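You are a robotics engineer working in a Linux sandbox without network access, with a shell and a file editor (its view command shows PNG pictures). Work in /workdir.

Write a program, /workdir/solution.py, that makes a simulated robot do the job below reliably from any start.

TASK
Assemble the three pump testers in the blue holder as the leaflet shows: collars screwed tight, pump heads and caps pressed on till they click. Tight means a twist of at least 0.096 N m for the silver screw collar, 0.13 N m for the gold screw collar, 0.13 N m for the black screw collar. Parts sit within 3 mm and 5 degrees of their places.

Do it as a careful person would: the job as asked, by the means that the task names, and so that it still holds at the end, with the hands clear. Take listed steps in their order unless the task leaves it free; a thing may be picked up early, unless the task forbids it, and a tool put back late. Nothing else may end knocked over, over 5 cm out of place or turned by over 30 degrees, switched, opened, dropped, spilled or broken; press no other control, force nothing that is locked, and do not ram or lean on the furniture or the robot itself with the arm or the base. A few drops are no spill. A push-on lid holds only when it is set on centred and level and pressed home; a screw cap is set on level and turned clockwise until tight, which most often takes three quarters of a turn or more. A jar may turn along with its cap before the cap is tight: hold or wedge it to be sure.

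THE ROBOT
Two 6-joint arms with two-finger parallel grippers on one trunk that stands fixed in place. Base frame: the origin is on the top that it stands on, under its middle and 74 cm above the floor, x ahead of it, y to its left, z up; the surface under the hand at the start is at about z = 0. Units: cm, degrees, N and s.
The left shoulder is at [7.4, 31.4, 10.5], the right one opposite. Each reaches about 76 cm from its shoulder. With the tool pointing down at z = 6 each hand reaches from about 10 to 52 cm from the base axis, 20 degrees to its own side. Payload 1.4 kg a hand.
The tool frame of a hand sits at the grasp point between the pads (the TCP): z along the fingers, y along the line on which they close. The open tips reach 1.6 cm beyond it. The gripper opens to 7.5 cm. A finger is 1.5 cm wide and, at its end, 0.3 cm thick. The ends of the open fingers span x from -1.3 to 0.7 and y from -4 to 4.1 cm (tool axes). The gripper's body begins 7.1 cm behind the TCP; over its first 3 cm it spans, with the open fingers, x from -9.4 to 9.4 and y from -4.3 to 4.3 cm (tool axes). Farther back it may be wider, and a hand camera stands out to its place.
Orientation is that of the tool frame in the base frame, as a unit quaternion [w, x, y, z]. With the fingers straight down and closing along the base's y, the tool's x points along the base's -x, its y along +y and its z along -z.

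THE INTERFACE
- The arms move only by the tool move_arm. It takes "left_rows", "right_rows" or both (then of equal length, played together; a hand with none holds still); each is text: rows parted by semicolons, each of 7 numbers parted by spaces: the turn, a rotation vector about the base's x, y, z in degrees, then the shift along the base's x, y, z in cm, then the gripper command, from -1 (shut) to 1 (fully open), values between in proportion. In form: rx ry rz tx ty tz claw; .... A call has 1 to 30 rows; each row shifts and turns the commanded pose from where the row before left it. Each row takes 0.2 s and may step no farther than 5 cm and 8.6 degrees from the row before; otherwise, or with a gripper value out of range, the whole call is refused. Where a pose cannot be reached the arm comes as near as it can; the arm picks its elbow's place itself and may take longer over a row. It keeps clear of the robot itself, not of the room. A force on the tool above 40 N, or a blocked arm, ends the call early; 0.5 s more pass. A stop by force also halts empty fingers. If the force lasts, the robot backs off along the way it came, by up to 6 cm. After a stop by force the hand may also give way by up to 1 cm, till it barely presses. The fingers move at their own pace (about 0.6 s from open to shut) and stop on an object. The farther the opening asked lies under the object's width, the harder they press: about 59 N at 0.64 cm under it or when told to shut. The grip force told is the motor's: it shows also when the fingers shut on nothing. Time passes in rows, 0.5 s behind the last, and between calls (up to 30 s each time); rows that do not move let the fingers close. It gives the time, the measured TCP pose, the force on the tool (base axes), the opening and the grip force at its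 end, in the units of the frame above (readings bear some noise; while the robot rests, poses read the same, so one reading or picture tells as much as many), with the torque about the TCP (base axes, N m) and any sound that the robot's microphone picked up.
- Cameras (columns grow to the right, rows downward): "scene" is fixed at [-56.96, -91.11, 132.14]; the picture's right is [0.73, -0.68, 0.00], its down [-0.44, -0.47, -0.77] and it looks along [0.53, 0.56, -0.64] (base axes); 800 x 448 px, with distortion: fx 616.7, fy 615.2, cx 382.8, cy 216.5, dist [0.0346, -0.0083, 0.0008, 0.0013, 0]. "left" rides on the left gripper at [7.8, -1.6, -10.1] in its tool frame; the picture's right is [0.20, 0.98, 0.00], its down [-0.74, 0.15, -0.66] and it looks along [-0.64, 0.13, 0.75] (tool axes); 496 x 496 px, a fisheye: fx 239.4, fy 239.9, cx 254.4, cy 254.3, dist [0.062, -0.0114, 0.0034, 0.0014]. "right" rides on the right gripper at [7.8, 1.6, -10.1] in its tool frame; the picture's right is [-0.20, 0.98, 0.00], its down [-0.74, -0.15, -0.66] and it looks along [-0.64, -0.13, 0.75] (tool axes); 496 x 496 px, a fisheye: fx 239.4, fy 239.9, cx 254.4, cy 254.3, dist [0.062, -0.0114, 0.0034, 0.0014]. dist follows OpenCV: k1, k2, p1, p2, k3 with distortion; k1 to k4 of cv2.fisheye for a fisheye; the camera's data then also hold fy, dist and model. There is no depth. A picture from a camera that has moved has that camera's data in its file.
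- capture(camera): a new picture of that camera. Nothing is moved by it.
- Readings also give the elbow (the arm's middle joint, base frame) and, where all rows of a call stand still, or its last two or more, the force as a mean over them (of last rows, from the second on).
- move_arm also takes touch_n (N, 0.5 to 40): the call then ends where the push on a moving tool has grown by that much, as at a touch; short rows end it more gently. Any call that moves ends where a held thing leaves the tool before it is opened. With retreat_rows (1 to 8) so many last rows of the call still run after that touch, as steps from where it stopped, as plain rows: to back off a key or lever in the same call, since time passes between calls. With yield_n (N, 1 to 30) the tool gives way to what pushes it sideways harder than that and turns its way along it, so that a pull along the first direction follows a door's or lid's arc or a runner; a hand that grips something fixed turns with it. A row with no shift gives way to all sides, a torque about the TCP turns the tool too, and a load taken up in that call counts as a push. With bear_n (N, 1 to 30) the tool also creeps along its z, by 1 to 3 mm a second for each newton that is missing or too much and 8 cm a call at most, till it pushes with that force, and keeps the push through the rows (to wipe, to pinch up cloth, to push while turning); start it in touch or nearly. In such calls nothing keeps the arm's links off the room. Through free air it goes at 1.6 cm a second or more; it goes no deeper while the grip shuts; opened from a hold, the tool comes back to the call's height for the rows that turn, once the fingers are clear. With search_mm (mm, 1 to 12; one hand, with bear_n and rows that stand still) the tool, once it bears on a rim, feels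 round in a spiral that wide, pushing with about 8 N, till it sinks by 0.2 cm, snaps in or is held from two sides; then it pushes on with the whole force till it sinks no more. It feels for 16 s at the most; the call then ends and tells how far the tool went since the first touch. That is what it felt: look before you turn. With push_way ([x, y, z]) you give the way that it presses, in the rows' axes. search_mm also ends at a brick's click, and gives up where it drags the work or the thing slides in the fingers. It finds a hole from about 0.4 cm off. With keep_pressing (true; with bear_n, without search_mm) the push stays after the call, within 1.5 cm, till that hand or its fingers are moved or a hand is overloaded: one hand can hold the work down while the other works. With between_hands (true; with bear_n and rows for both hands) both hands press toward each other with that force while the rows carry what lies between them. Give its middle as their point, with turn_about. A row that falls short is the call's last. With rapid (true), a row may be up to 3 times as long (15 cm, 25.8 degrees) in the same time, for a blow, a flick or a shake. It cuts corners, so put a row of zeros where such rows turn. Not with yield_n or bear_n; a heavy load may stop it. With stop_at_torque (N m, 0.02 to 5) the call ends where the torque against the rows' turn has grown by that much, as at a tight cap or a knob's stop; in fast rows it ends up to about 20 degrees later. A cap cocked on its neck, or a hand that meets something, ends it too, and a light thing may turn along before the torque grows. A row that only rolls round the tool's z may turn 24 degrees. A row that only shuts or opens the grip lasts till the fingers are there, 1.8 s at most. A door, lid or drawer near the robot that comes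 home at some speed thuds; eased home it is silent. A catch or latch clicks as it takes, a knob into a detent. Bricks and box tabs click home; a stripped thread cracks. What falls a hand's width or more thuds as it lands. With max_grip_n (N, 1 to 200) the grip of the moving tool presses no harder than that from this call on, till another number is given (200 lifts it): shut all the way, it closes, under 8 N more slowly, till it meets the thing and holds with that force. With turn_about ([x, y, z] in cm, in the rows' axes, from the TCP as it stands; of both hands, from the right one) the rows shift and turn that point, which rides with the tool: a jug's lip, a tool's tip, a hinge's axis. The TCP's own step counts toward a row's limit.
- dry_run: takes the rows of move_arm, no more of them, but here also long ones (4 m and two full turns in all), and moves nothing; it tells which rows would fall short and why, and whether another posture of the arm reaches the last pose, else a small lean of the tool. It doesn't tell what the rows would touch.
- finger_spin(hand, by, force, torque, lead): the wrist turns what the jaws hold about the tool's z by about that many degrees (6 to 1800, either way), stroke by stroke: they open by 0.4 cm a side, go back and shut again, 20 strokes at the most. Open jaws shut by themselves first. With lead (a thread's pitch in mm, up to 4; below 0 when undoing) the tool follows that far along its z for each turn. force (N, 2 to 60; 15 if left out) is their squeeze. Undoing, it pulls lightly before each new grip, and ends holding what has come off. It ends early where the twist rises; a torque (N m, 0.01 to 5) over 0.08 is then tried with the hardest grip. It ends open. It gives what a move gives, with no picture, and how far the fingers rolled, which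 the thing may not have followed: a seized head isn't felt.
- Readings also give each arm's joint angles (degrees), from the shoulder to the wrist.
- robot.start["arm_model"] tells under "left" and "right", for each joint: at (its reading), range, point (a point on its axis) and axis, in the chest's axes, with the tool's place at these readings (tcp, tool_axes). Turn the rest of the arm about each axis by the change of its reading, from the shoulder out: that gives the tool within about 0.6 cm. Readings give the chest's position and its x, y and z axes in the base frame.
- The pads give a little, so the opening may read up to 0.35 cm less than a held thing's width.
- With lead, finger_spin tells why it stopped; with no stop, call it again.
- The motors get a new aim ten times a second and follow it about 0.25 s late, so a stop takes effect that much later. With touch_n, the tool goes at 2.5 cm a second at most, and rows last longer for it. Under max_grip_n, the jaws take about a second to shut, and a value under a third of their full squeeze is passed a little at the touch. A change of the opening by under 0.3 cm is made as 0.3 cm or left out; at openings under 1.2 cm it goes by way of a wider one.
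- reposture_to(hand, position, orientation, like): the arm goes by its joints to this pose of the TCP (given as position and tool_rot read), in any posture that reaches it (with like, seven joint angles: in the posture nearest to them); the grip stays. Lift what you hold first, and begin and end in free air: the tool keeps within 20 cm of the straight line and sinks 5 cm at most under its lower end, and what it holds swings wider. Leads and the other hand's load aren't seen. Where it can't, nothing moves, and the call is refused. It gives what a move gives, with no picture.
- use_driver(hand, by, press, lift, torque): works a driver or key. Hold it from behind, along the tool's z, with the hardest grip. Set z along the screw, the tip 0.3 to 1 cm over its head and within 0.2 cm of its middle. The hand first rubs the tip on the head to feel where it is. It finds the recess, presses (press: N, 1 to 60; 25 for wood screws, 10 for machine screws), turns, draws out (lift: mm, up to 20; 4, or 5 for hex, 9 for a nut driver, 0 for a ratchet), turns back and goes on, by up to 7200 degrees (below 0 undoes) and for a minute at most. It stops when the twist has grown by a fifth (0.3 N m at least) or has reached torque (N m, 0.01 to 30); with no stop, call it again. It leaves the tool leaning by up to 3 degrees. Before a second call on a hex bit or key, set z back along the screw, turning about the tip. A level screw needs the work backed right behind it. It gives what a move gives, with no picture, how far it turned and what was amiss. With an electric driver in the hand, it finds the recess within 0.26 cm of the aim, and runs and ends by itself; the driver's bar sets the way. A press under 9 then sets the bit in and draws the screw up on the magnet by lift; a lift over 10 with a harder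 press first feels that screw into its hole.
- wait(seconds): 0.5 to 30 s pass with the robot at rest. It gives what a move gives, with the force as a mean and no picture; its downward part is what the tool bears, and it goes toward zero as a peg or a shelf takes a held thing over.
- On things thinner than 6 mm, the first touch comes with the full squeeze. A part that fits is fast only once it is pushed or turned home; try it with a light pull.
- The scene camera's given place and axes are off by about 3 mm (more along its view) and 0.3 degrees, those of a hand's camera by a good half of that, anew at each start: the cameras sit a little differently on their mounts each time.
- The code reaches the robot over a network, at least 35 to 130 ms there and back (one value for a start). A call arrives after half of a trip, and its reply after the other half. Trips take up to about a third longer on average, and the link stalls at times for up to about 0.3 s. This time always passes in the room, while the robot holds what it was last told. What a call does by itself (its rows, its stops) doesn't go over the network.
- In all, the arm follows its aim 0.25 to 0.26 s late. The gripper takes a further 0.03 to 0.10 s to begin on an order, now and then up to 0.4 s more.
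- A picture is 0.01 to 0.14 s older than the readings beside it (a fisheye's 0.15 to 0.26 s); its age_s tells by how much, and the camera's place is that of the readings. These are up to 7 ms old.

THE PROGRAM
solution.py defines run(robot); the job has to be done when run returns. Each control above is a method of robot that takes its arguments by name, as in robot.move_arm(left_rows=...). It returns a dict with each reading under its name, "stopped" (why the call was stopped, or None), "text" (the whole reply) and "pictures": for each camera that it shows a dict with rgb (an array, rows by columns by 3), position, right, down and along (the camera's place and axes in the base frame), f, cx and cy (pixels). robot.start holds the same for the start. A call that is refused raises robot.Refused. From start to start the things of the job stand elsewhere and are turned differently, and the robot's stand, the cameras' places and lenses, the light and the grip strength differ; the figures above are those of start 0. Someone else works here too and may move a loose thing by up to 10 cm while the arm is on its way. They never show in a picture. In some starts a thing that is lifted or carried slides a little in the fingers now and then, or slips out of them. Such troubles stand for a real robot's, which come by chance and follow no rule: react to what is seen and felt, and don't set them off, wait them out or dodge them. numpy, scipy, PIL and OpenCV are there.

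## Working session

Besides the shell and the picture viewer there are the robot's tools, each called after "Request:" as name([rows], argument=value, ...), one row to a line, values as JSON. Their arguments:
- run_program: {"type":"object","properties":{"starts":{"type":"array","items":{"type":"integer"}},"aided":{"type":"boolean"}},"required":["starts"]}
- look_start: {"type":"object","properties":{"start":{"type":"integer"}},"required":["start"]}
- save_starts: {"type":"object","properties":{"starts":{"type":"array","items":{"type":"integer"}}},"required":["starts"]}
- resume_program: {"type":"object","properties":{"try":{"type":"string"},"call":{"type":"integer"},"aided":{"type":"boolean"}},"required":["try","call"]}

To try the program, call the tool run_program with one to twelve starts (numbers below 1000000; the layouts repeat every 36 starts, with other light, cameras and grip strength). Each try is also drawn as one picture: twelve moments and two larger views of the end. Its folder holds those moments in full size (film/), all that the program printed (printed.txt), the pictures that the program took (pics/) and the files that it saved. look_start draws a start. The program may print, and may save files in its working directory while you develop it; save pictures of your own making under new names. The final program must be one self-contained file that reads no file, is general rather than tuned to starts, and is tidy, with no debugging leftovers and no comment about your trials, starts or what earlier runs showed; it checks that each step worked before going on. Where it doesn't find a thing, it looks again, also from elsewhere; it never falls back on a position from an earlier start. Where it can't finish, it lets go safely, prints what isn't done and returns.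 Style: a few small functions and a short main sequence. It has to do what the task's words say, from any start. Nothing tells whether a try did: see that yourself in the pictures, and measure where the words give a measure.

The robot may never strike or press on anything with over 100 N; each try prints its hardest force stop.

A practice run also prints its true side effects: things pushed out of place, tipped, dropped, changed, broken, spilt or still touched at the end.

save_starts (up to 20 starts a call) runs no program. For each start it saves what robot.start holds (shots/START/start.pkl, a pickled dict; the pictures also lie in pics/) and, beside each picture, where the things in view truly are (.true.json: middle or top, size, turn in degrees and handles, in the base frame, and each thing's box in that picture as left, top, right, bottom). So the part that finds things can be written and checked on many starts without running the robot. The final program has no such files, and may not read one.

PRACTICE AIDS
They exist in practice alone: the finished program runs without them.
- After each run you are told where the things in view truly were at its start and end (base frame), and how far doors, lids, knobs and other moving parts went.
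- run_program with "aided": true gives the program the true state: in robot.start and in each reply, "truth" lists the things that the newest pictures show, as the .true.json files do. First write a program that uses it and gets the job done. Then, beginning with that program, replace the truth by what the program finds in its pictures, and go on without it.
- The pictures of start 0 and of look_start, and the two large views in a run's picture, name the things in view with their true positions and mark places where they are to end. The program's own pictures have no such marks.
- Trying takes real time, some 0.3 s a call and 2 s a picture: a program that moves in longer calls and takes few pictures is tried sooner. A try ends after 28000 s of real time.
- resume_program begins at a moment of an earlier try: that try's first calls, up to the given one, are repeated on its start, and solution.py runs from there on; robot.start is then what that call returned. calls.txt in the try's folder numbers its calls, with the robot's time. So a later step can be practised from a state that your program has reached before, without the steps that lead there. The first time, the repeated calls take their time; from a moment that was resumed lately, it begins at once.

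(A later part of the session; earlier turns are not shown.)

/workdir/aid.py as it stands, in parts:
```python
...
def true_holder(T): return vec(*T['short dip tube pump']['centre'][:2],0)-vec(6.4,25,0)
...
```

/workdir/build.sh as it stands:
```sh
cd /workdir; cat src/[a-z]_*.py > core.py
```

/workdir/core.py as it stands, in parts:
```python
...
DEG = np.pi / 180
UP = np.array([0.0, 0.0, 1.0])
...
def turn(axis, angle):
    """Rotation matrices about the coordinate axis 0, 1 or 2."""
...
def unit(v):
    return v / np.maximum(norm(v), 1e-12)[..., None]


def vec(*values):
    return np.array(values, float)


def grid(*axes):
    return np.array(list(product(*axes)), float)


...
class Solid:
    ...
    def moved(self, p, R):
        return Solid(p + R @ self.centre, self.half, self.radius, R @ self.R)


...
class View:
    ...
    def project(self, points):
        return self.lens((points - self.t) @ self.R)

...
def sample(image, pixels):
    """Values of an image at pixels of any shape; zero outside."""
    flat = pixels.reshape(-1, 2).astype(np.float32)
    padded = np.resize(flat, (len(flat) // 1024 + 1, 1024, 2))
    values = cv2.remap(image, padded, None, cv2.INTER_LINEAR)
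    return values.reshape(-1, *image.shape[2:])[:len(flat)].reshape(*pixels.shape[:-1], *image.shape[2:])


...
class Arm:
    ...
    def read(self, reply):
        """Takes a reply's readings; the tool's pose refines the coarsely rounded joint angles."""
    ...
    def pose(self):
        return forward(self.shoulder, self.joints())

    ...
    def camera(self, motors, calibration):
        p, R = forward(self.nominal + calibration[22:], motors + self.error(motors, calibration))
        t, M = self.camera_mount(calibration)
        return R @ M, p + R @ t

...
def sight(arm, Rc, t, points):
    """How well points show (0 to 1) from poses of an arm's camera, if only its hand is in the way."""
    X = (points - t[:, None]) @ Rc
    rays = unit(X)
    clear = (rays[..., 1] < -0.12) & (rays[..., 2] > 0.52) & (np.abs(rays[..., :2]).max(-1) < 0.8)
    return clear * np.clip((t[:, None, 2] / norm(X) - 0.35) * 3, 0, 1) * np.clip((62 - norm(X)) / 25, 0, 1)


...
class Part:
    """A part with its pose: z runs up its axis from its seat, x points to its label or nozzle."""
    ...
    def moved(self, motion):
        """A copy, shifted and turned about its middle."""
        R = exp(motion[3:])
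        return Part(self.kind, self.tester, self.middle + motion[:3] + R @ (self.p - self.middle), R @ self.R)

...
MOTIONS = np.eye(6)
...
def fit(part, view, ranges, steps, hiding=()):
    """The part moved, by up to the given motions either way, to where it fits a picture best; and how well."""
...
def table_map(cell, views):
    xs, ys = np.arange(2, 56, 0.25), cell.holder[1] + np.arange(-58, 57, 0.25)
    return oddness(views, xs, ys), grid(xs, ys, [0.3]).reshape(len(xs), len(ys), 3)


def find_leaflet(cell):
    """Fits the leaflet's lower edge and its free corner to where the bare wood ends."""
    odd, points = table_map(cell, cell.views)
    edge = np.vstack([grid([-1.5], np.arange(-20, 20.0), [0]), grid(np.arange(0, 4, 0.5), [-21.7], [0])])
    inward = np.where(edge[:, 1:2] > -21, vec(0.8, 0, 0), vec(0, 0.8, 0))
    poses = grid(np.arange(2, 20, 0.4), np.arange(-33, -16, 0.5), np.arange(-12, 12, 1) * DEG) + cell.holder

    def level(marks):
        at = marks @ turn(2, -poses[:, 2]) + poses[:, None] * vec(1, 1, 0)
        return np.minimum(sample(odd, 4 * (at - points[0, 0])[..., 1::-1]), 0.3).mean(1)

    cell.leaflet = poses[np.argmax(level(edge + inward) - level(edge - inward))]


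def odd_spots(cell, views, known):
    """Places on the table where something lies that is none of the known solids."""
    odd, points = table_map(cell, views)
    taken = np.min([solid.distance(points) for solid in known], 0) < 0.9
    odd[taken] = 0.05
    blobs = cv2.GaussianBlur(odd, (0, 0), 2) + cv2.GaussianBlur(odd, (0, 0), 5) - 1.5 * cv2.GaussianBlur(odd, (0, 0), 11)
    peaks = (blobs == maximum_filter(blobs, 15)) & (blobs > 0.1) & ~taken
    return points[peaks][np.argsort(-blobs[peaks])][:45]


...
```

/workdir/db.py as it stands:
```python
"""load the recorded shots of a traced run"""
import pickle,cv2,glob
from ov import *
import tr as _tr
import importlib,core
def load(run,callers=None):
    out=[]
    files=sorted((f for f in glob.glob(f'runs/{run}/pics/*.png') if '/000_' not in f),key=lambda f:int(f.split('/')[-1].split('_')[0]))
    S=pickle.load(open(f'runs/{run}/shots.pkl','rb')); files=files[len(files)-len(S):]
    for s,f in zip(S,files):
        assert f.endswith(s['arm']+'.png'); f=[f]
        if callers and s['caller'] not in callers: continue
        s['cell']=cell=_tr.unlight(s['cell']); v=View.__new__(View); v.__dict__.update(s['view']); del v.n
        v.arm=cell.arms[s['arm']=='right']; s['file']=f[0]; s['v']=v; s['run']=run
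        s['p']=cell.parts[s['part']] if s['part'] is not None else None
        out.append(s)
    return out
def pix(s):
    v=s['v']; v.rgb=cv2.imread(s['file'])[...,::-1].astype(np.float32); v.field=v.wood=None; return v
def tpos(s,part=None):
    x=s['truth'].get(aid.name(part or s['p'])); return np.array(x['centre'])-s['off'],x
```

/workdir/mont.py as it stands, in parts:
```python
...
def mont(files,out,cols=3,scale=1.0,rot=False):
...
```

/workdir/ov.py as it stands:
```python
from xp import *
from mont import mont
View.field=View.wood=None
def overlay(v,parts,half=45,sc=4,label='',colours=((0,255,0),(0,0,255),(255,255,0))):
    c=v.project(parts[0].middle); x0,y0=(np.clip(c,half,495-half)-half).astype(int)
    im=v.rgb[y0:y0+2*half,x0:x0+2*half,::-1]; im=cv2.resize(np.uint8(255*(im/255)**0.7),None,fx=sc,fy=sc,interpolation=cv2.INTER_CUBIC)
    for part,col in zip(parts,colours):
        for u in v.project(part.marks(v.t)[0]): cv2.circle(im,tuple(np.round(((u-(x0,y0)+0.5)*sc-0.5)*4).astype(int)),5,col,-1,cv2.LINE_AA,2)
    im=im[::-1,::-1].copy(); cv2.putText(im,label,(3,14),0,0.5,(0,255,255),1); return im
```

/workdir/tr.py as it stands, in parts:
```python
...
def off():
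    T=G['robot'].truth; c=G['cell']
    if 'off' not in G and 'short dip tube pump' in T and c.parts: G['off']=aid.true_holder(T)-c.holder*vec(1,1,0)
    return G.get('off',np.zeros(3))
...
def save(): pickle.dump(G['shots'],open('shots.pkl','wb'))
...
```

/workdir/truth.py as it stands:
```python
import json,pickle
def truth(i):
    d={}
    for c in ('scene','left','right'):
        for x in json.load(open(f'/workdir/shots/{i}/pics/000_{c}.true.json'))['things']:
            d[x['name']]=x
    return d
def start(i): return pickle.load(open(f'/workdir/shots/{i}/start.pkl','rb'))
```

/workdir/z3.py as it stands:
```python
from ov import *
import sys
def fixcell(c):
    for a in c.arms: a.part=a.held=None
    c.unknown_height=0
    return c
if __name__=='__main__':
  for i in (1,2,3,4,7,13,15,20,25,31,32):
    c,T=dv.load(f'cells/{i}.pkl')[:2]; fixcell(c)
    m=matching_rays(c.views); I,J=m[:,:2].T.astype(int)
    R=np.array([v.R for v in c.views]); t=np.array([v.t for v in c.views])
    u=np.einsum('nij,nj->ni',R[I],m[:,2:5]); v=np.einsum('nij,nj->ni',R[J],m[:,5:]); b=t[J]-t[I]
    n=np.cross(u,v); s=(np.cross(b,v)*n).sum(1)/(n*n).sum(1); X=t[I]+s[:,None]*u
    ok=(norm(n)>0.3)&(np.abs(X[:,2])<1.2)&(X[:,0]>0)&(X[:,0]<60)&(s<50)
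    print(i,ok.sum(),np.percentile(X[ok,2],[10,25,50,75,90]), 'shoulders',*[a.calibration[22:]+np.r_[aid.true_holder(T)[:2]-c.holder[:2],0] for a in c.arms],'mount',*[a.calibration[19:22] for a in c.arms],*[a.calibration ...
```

View /workdir/v/z6.png

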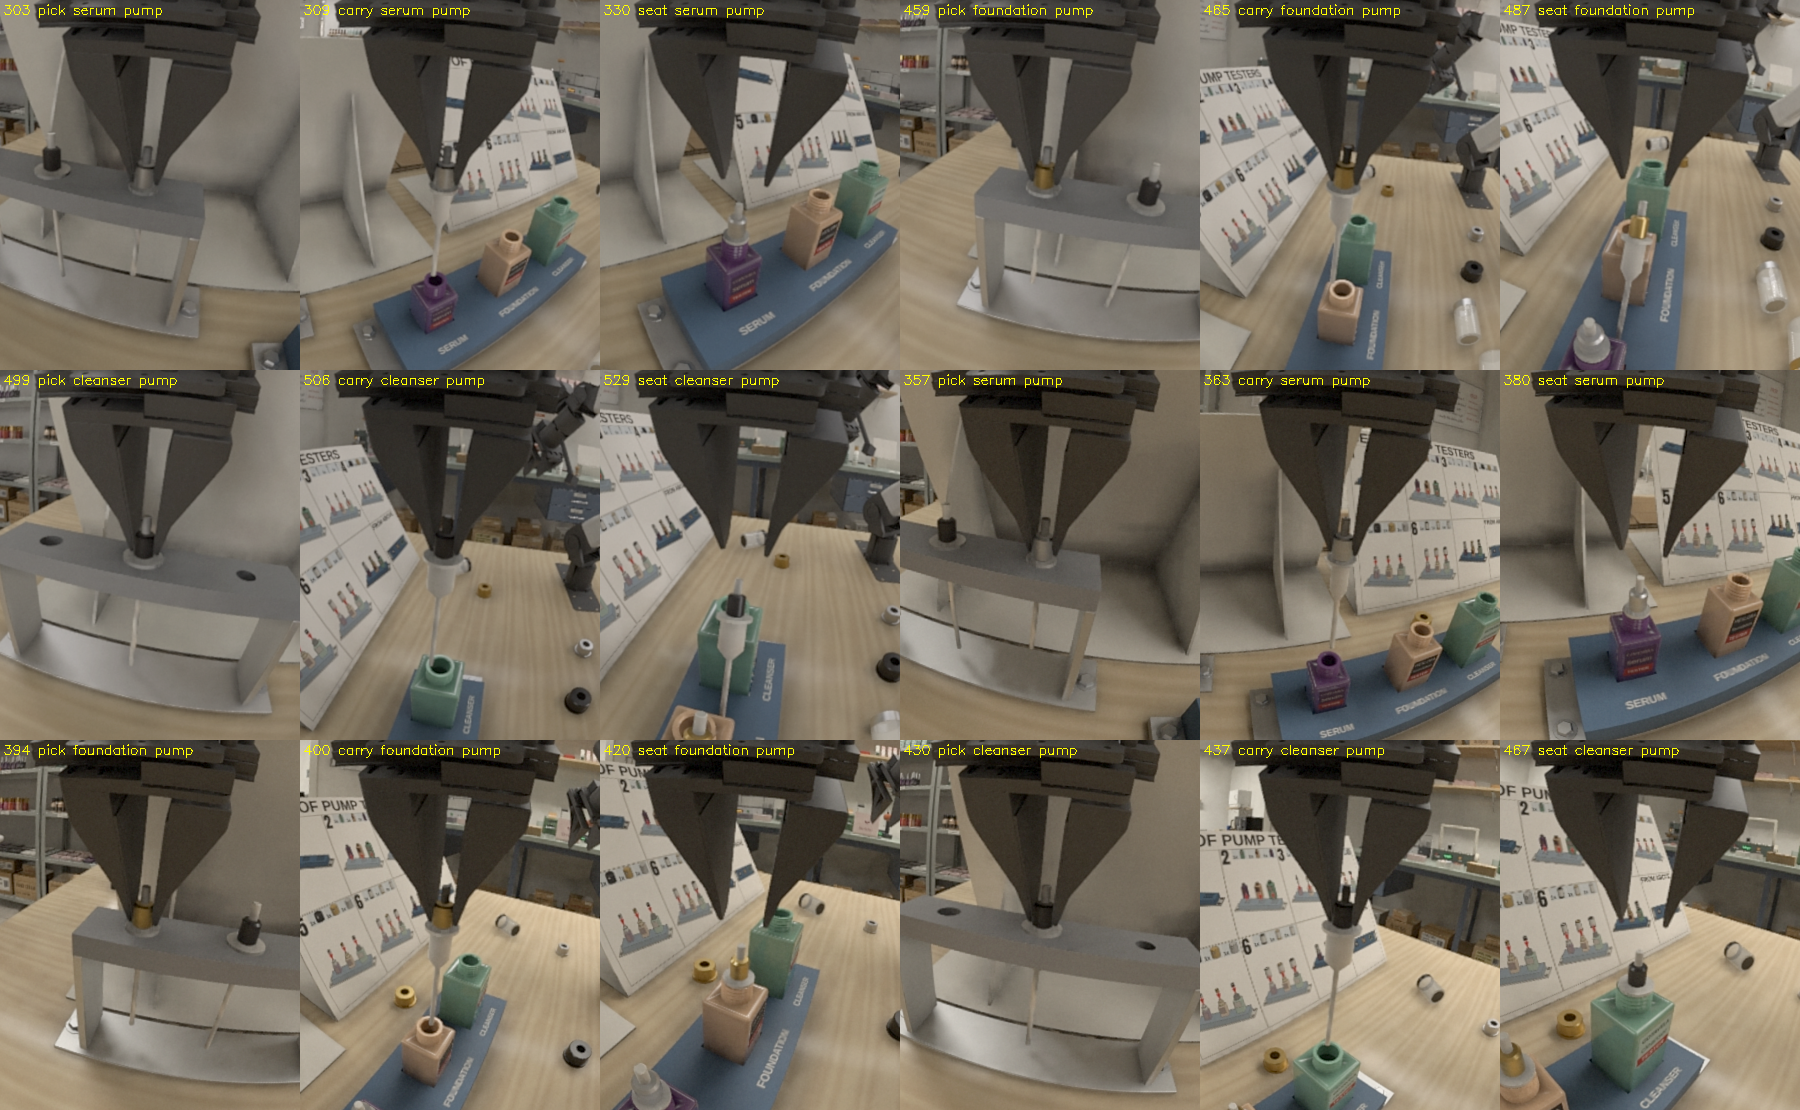

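```bash
cd /workdir; for r in 8 19 1; do echo == $r; grep -B2 "SLID" runs/017_start$r/trace.txt | grep -v "^--" | cut -c1-190 | head -24; done; grep -n "holder\|SEARCH\|Trying\|Stopping" runs/017_start1/trace.txt | cut -c1-150 | head -12; cat runs/017_start1/printed.txt | head -30
```

```text
== 8
[268 360]   fit check_hold cleanser bottle score 0.42 paint 0.59 moved [-0.03  0.    0.  ] rot [ 0.    0.94 -0.  ] T-B [-0.34  0.01  0.33] (along 0.34 across 0.00) tilt 0/1
[268 360]   fit check_hold cleanser bottle score 0.56 paint 0.60 moved [-0.05  0.    0.33] rot [ 0.    1.25 -0.  ] T-B [-0.33  0.    0.  ] (along 0.33 across 0.00) tilt 0/2
[268 360]   SLID
[516 644]   fit check_hold serum collar score 0.21 paint 0.35 moved [-0.09  0.03 -0.07] rot [ 3.05 -0.    0.01] T-B [-0.11 -0.67  0.07] (along 0.67 across 0.11) tilt 27/3
[516 644]   fit check_hold serum collar score 0.34 paint 0.55 moved [-0.    0.12 -0.68] rot [13.25 -0.01  0.05] T-B [-0.2  -0.76  0.68] (along 0.76 across 0.20) tilt 27/13
[516 644]   SLID
[519 647]   fit check_hold serum collar score 0.28 paint 0.52 moved [ 0.07 -0.01 -0.01] rot [-0.56  0.   -0.  ] T-B [-0.36 -0.74  0.65] (along 0.74 across 0.36) tilt 27/13
[519 647]   fit check_hold serum collar score 0.39 paint 0.49 moved [ 0.    0.01 -0.54] rot [ 0.69 -0.    0.  ] T-B [-0.29 -0.77  1.18] (along 0.77 across 0.29) tilt 27/14
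[519 647]   SLID
[553 687]   fit check_hold serum collar score 0.34 paint 0.44 moved [0.06 0.   0.05] rot [ 2.95 -0.77  0.02] T-B [-0.18  0.07  0.07] (along -0.02 across 0.19) tilt 15/4
[553 687]   fit check_hold serum collar score 0.46 paint 0.42 moved [0.01 0.04 0.17] rot [ 8.47 -2.21  0.05] T-B [-0.13  0.03 -0.04] (along 0.01 across 0.14) tilt 15/10
[553 687]   SLID
[768 930]   fit check_hold cleanser collar score 0.34 paint 0.46 moved [-0.    0.03 -0.15] rot [ 0.33  1.25 -0.  ] T-B [-0.66  0.22  0.21] (along 0.70 across 0.04) tilt 35/2
[768 930]   fit check_hold cleanser collar score 0.49 paint 0.51 moved [ 0.22 -0.06 -0.63] rot [ -6.43 -24.09   0.  ] T-B [-0.89  0.31  0.69] (along 0.94 across 0.07) tilt 35/25
[768 930]   SLID
[832 1002]   fit check_hold serum collar score 0.32 paint 0.35 moved [-0.04 -0.02 -0.17] rot [-1.79 -0.47  0.  ] T-B [-0.06 -0.19  0.08] (along 0.16 across 0.11) tilt 2/2
[832 1002]   fit check_hold serum collar score 0.40 paint 0.35 moved [ 0.02 -0.06 -0.37] rot [-8.92 -2.34  0.01] T-B [-0.12 -0.15  0.28] (along 0.12 across 0.15) tilt 2/10
[832 1002]   SLID
[838 1010]   fit check_hold serum collar score 0.41 paint 0.40 moved [ 0.02 -0.01 -0.01] rot [-1.35 -0.15  0.02] T-B [-0.11 -0.12  0.1 ] (along 0.10 across 0.12) tilt 10/2
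[838 1010]   fit check_hold serum collar score 0.53 paint 0.36 moved [-0.01  0.11  0.18] rot [ 9.19  1.03 -0.13] T-B [-0.07 -0.24 -0.09] (along 0.23 across 0.10) tilt 10/8
[838 1010]   SLID
== 19
[700 844]   fit check_hold serum collar score 0.22 paint 0.35 moved [ 0.02 -0.    0.12] rot [ 0.63 -0.36 -0.  ] T-B [-0.3  -0.74  0.31] (along 0.79 across -0.10) tilt 16/1
[700 844]   fit check_hold serum collar score 0.43 paint 0.42 moved [ 0.02  0.04 -0.29] rot [ 3.23 -1.84 -0.01] T-B [-0.3  -0.78  0.71] (along 0.83 across -0.12) tilt 16/4
[700 844]   SLID
[754 906]   fit check_hold cleanser collar score 0.02 paint 0.45 moved [-0.04 -0.02 -0.08] rot [-3.05 -0.01 -0.01] T-B [-0.07 -0.05  0.24] (along -0.05 across -0.07) tilt 38/3
[754 906]   fit check_hold cleanser collar score 0.14 paint 0.55 moved [0.   0.13 0.  ] rot [25.22  0.09  0.07] T-B [-0.11 -0.2   0.16] (along -0.20 across -0.11) tilt 38/25
[754 906]   SLID
[757 909]   fit check_hold cleanser collar score 0.23 paint 0.57 moved [-0.04 -0.    0.06] rot [-0.21 -0.    0.01] T-B [-0.22 -0.09  0.  ] (along -0.09 across -0.22) tilt 43/28
[757 909]   fit check_hold cleanser collar score 0.51 paint 0.55 moved [-0.    0.06  0.38] rot [11.05  0.05 -0.5 ] T-B [-0.26 -0.15 -0.31] (along -0.15 across -0.25) tilt 43/39
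[757 909]   SLID
== 1
1:[5 7] look find_holder left
2:[8 10] look find_holder right
65:[95 145] holder [30.66 18.02 -0.  ] off [ 0.94 -0.02  0.  ] leaflet [ 37.06 -11.48  -0.  ] 28
81:[95 145] SEARCH serum bottle
184:[245 394] Trying again: the serum bottle is not to be found.
186:[246 397] SEARCH serum bottle
289:[396 634] Trying again: the serum bottle is not to be found.
291:[397 636] SEARCH serum bottle
394:[547 864] Trying again: the serum bottle is not to be found.
396:[548 867] SEARCH serum bottle
499:[698 1105] Trying again: the serum bottle is not to be found.
501:[699 1108] SEARCH serum bottle
[245 394] Trying again: the serum bottle is not to be found.
[396 634] Trying again: the serum bottle is not to be found.
[547 864] Trying again: the serum bottle is not to be found.
[698 1105] Trying again: the serum bottle is not to be found.
[850 1354] Trying again: the serum bottle is not to be found.
[1001 1592] Trying again: the serum bottle is not to be found.
[1152 1838] Trying again: the serum bottle is not to be found.
[1305 2100] Trying again: the serum bottle is not to be found.
[1457 2353] Trying again: the serum bottle is not to be found.
[1610 2618] Trying again: the serum bottle is not to be found.
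[1761 2858] Trying again: the serum bottle is not to be found.
[1912 3088] Trying again: the serum bottle is not to be found.
[2063 3325] Trying again: the serum bottle is not to be found.
[2215 3560] Trying again: the serum bottle is not to be found.
[2366 3802] Trying again: the serum bottle is not to be found.
[2517 4040] Trying again: the serum bottle is not to be found.
[2668 4279] Trying again: the serum bottle is not to be found.
[2820 4518] Trying again: the serum bottle is not to be found.
[2971 4747] Trying again: the serum bottle is not to be found.
[3122 4975] Trying again: the serum bottle is not to be found.
[3122 4975] Stopping: too many tries with the bottles.
[3124 4982] Not done: serum bottle, foundation bottle, cleanser bottle, serum pump, foundation pump, cleanser pump, serum collar, foundation collar, cleanser collar, serum head, foundation head, cleanser head, serum cap, foundation cap, cleanser cap
[3124 4982] cpu 614
```

```bash
cd /workdir; cat > z7.py <<'E'
from db import *
S=load('017_start1'); print(len(S))
ims=[]; T=vec(39.6,-30.7,4.1)
for s in S[:75]:
    v=pix(s); t=T-S[40]['off']
    if sight(v.arm,v.R[None],v.t[None],t[None])[0,0]>0:
        part=Part('bottle',TESTERS[0],t-4.1*UP,np.eye(3))
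        ims.append(overlay(v,[part],half=70,sc=2,label=f"{s['n']} {s['caller']}"))
print(len(ims),S[40]['cell'].holder,S[40]['cell'].leaflet,S[40]['off'],S[40]['truth']['tester leaflet'])
mont(ims[:12],'v/z7.png',6)
E
python3 z7.py
```

```text
990
27 [30.66 18.02 -0.  ] [ 37.06 -11.48  -0.  ] [ 0.94 -0.02  0.  ] {'name': 'tester leaflet', 'centre': [47.5, -4.6, 13.3], 'size': [42.0, 19.3, 26.5], 'yaw': -92.0, 'tilt': 0, 'foot_top_z': [0.0, 26.5], 'n': 130}
```

View /workdir/v/z7.png

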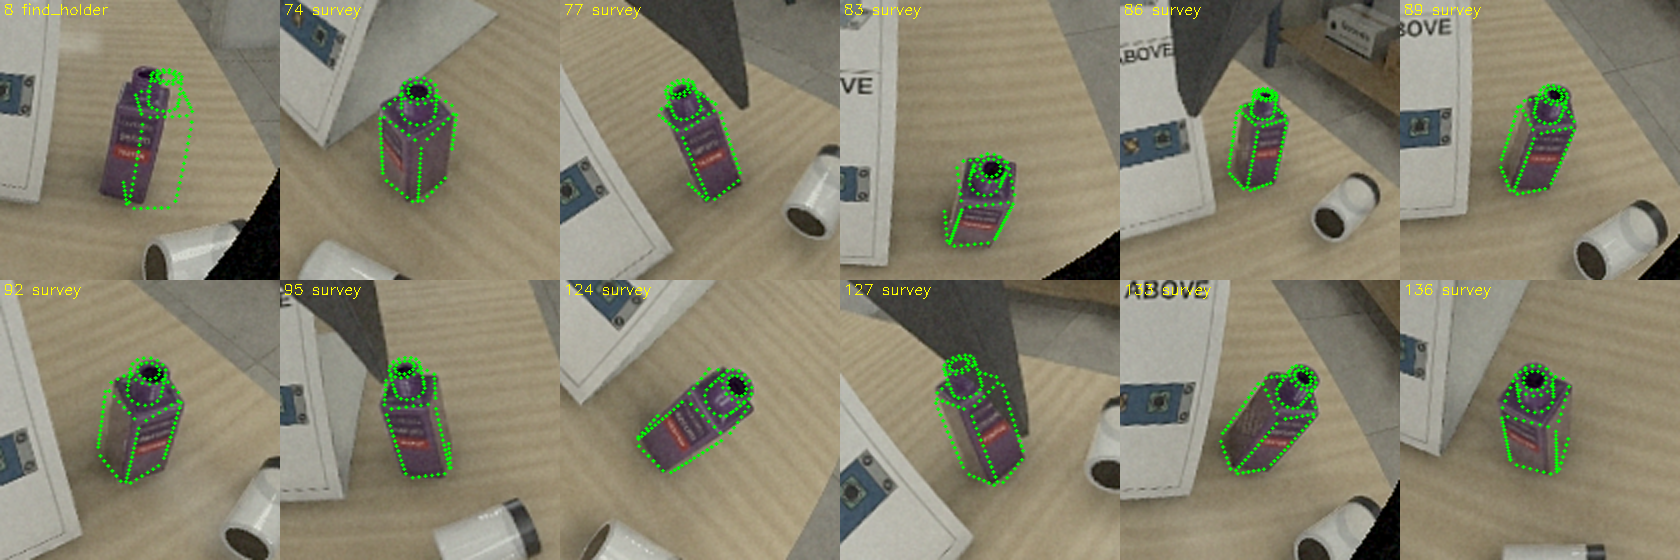

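```bash
cd /workdir; cat > z8.py <<'E'
from db import *
from z3 import fixcell
def ortho(c):
    xs,ys=np.arange(2,56,0.25),c.holder[1]+np.arange(-58,57,0.25)
    pts=np.stack(np.broadcast_arrays(xs[:,None],ys,0.2),-1); ims=[];ws=[]
    for v in c.views:
        ims.append(sample(v.rgb,v.project(pts))); ws.append(sight(v.arm,v.R[None],v.t[None],pts.reshape(-1,3)).reshape(pts.shape[:2]))
    ims=np.array(ims);ws=np.array(ws)[...,None]
    return np.uint8((ims*ws).sum(0)/(ws.sum(0)+1e-6))[...,::-1]
S=load('017_start1')[:40]; c=S[35]['cell']; c.views=[]
for s in S:
    if s['n']<=95 and s['caller']!='find_holder':
        v=pix(s); v.arm=c.arms[s['arm']=='right']; v.R,v.t=v.arm.camera(v.motors,v.arm.calibration); c.views.append(v)
dv.save((c,S[35]['truth']),'cells/101.pkl')
out=[]
for i in (101,1,2,7,13,20):
    c,T=dv.load(f'cells/{i}.pkl')[:2]; fixcell(c)
    odd,_=table_map(c,c.views); find_leaflet(c); x=T['tester leaflet']; off=aid.true_holder(T)-c.holder*vec(1,1,0); print(i,c.leaflet,x['centre']-off-(9.6,0,0),x['yaw'])
    out+= [ortho(c)[::-1,::-1].copy(),cv2.cvtColor(np.uint8(np.clip(odd*500,0,255)),cv2.COLOR_GRAY2BGR)[::-1,::-1].copy()]
mont(out,'v/z8.png',4)
E
python3 z8.py
```

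```text
101 [ 37.06 -11.48  -0.  ] [36.96 -4.58 13.3 ] -92.0
1 [38.4  -4.5  -0.07] [37.9 -4.6 13.3] -92.0
2 [43.2  -5.    0.07] [43.2 -4.4 13.3] -87.0
7 [ 41.6 -48.5   0. ] [ 41.6 -48.4  13.3] -89.0
13 [44.8 -4.5 -0. ] [45.  -4.5 13.3] -89.0
20 [ 43.6 -15.5  -0. ] [ 43.8 -15.   13.3] -90.0
```

View /workdir/v/z8.png

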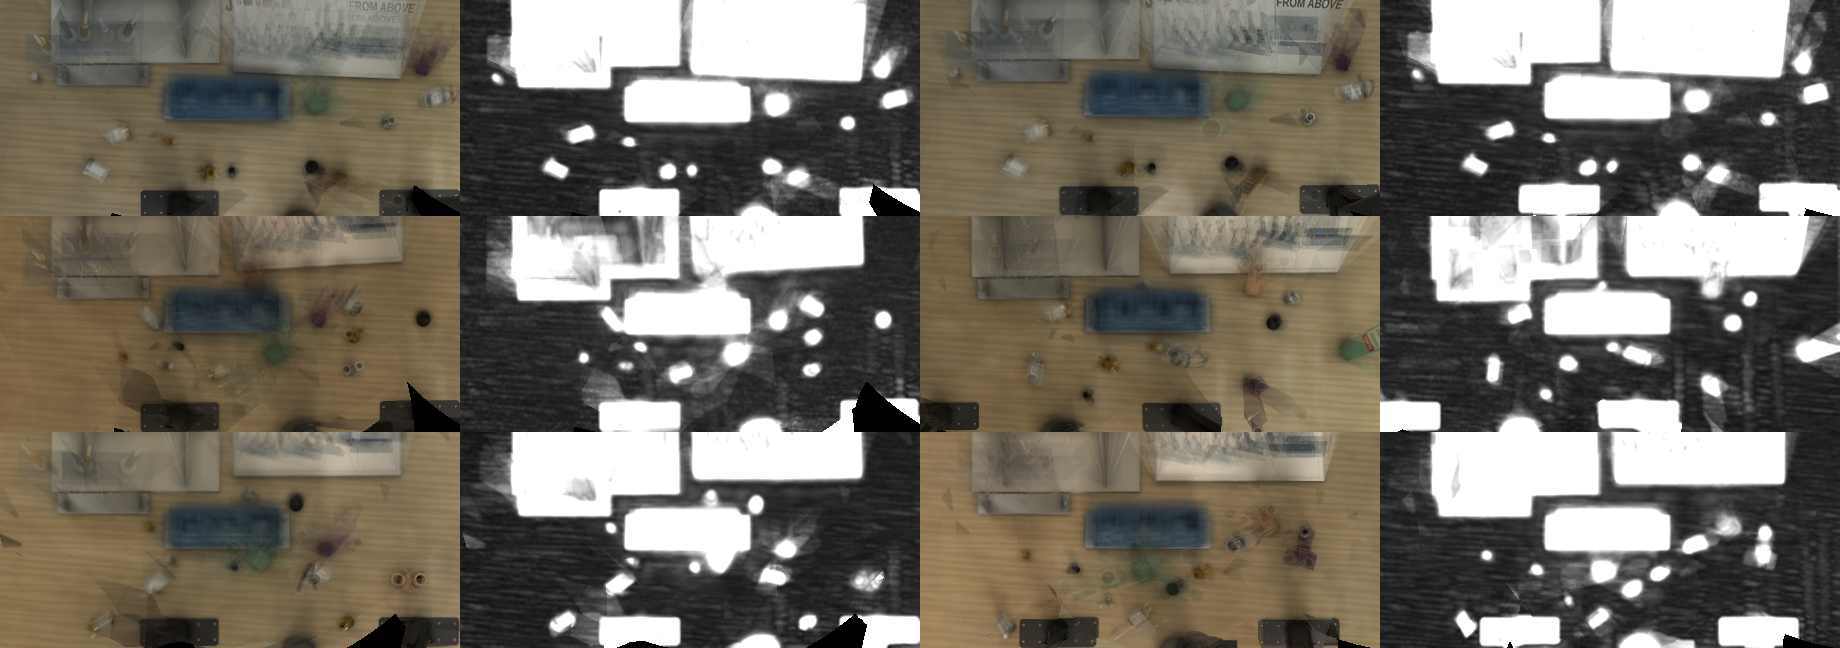

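```bash
cd /workdir; python3 - <<'E'
s=open('src/e_sight.py').read()
a=s.index('def find_leaflet'); b=s.index('def odd_spots')
s=s[:a]+'''def find_leaflet(cell):
    """Fits the leaflet's foot to where the bare wood ends."""
    odd, points = table_map(cell, cell.views)
    poses = grid(np.arange(2, 20, 0.4), np.arange(-30, -17, 0.5), np.arange(-10, 10, 1) * DEG) + cell.holder
    width = np.arange(-20.8, 21, 1.3)

    def level(xs, ys):
        at = grid(xs, ys, [0]) @ turn(2, -poses[:, 2]) + poses[:, None] * vec(1, 1, 0)
        return np.minimum(sample(odd, 4 * (at - points[0, 0])[..., 1::-1]), 0.3).mean(1)

    cell.leaflet = poses[np.argmax(2 * level((-0.7, 1), width) - level([-2.3], width) - 0.15 * level((0, 2), (-22.5, 22.5)))]


'''+s[b:]
open('src/e_sight.py','w').write(s)
E
sh build.sh; cat > z9.py <<'E'
from db import *
from z3 import fixcell
from truth import truth
for i in (101,1,2,3,4,7,13,15,20,25,31,32):
    c,T=dv.load(f'cells/{i}.pkl')[:2]; fixcell(c)
    find_leaflet(c); x=T['tester leaflet']; off=aid.true_holder(T)-c.holder*vec(1,1,0); print(i,c.leaflet[:2]-(x['centre']-off-(9.6,0,0))[:2],c.leaflet[2]/DEG-x['yaw']-90,'rel',x['centre'][1]-off[1]-c.holder[1])
E
python3 z9.py
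cat > z10.py <<'E'
from db import *
import core
data=[]
for run in ('017_start8','017_start19'):
  for s in load(run,('approach','pick','carry')):
    part=s['p']
    if part.kind!='bottle': continue
    v=pix(s); v.t=v.t-0.25*UP; T,x=tpos(s); data.append((s,v,part.moved(np.r_[T-part.middle,0,0,0])))
print(len(data))
def score(show=False):
    tot=[]
    for s,v,g in data:
        R=v.arm.pose()[1]; al=unit(np.cross(UP,R[:,1]))
        a,sa=fit(g,v,[np.r_[0.4*al,0,0,0],np.r_[0.3*R[:,1],0,0,0],6*DEG*MOTIONS[5]],(9,7,5))
        ray=unit(v.t-a.middle); up=np.cross(ray,R[:,1])
        b,sb=fit(a,v,[np.r_[0.6*ray,0,0,0],np.r_[0.1*up,0,0,0],np.r_[0.08*R[:,1],0,0,0]],(9,5,5))
        tot.append((sa,sb,(g.middle-a.middle)@al,(g.middle-b.middle)@al,(g.middle-b.middle)[2]))
    t=np.array(tot); return np.r_[t.mean(0),t[:,2:].std(0)].round(3).tolist()
for nh in (1.7,1.6,1.5,1.4,1.3):
    core.NECK_HEIGHT=nh; print(nh,score())
E
python3 z10.py
```

```text
101 [0.5 0.6] -1.1249870710350223 rel -22.6
1 [0.5 0.1] -2.1254947997945806 rel -22.6
2 [ 0.  -0.6] 1.108931131583219 rel -22.4
3 [ 0.  -0.3] -0.14373873330369236 rel -22.7
4 [-0.3  0.9] 0.16581325024162652 rel -26.4
7 [ 0.  -0.1] -0.8902695157016325 rel -26.4
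13 [-0.2  0. ] -1.075709308614023 rel -22.5
15 [-0.5  0.3] 0.9866700322563133 rel -24.8
20 [-0.2  0. ] -0.07828666131533168 rel -23.0
25 [-0.1  0. ] -0.055223669086913674 rel -22.5
31 [-0.2  0. ] -0.00031525655266761987 rel -23.0
32 [ 0.2 -0.4] 0.9039321410337351 rel -21.6
22
1.7 [0.507, 0.547, 0.095, 0.184, 0.145, 0.171, 0.142, 0.145]
1.6 [0.522, 0.563, 0.085, 0.197, 0.144, 0.175, 0.135, 0.16]
1.5 [0.522, 0.576, 0.086, 0.211, 0.176, 0.144, 0.106, 0.147]
1.4 [0.525, 0.58, 0.045, 0.197, 0.174, 0.18, 0.132, 0.139]
1.3 [0.52, 0.58, 0.032, 0.184, 0.172, 0.194, 0.134, 0.142]
```

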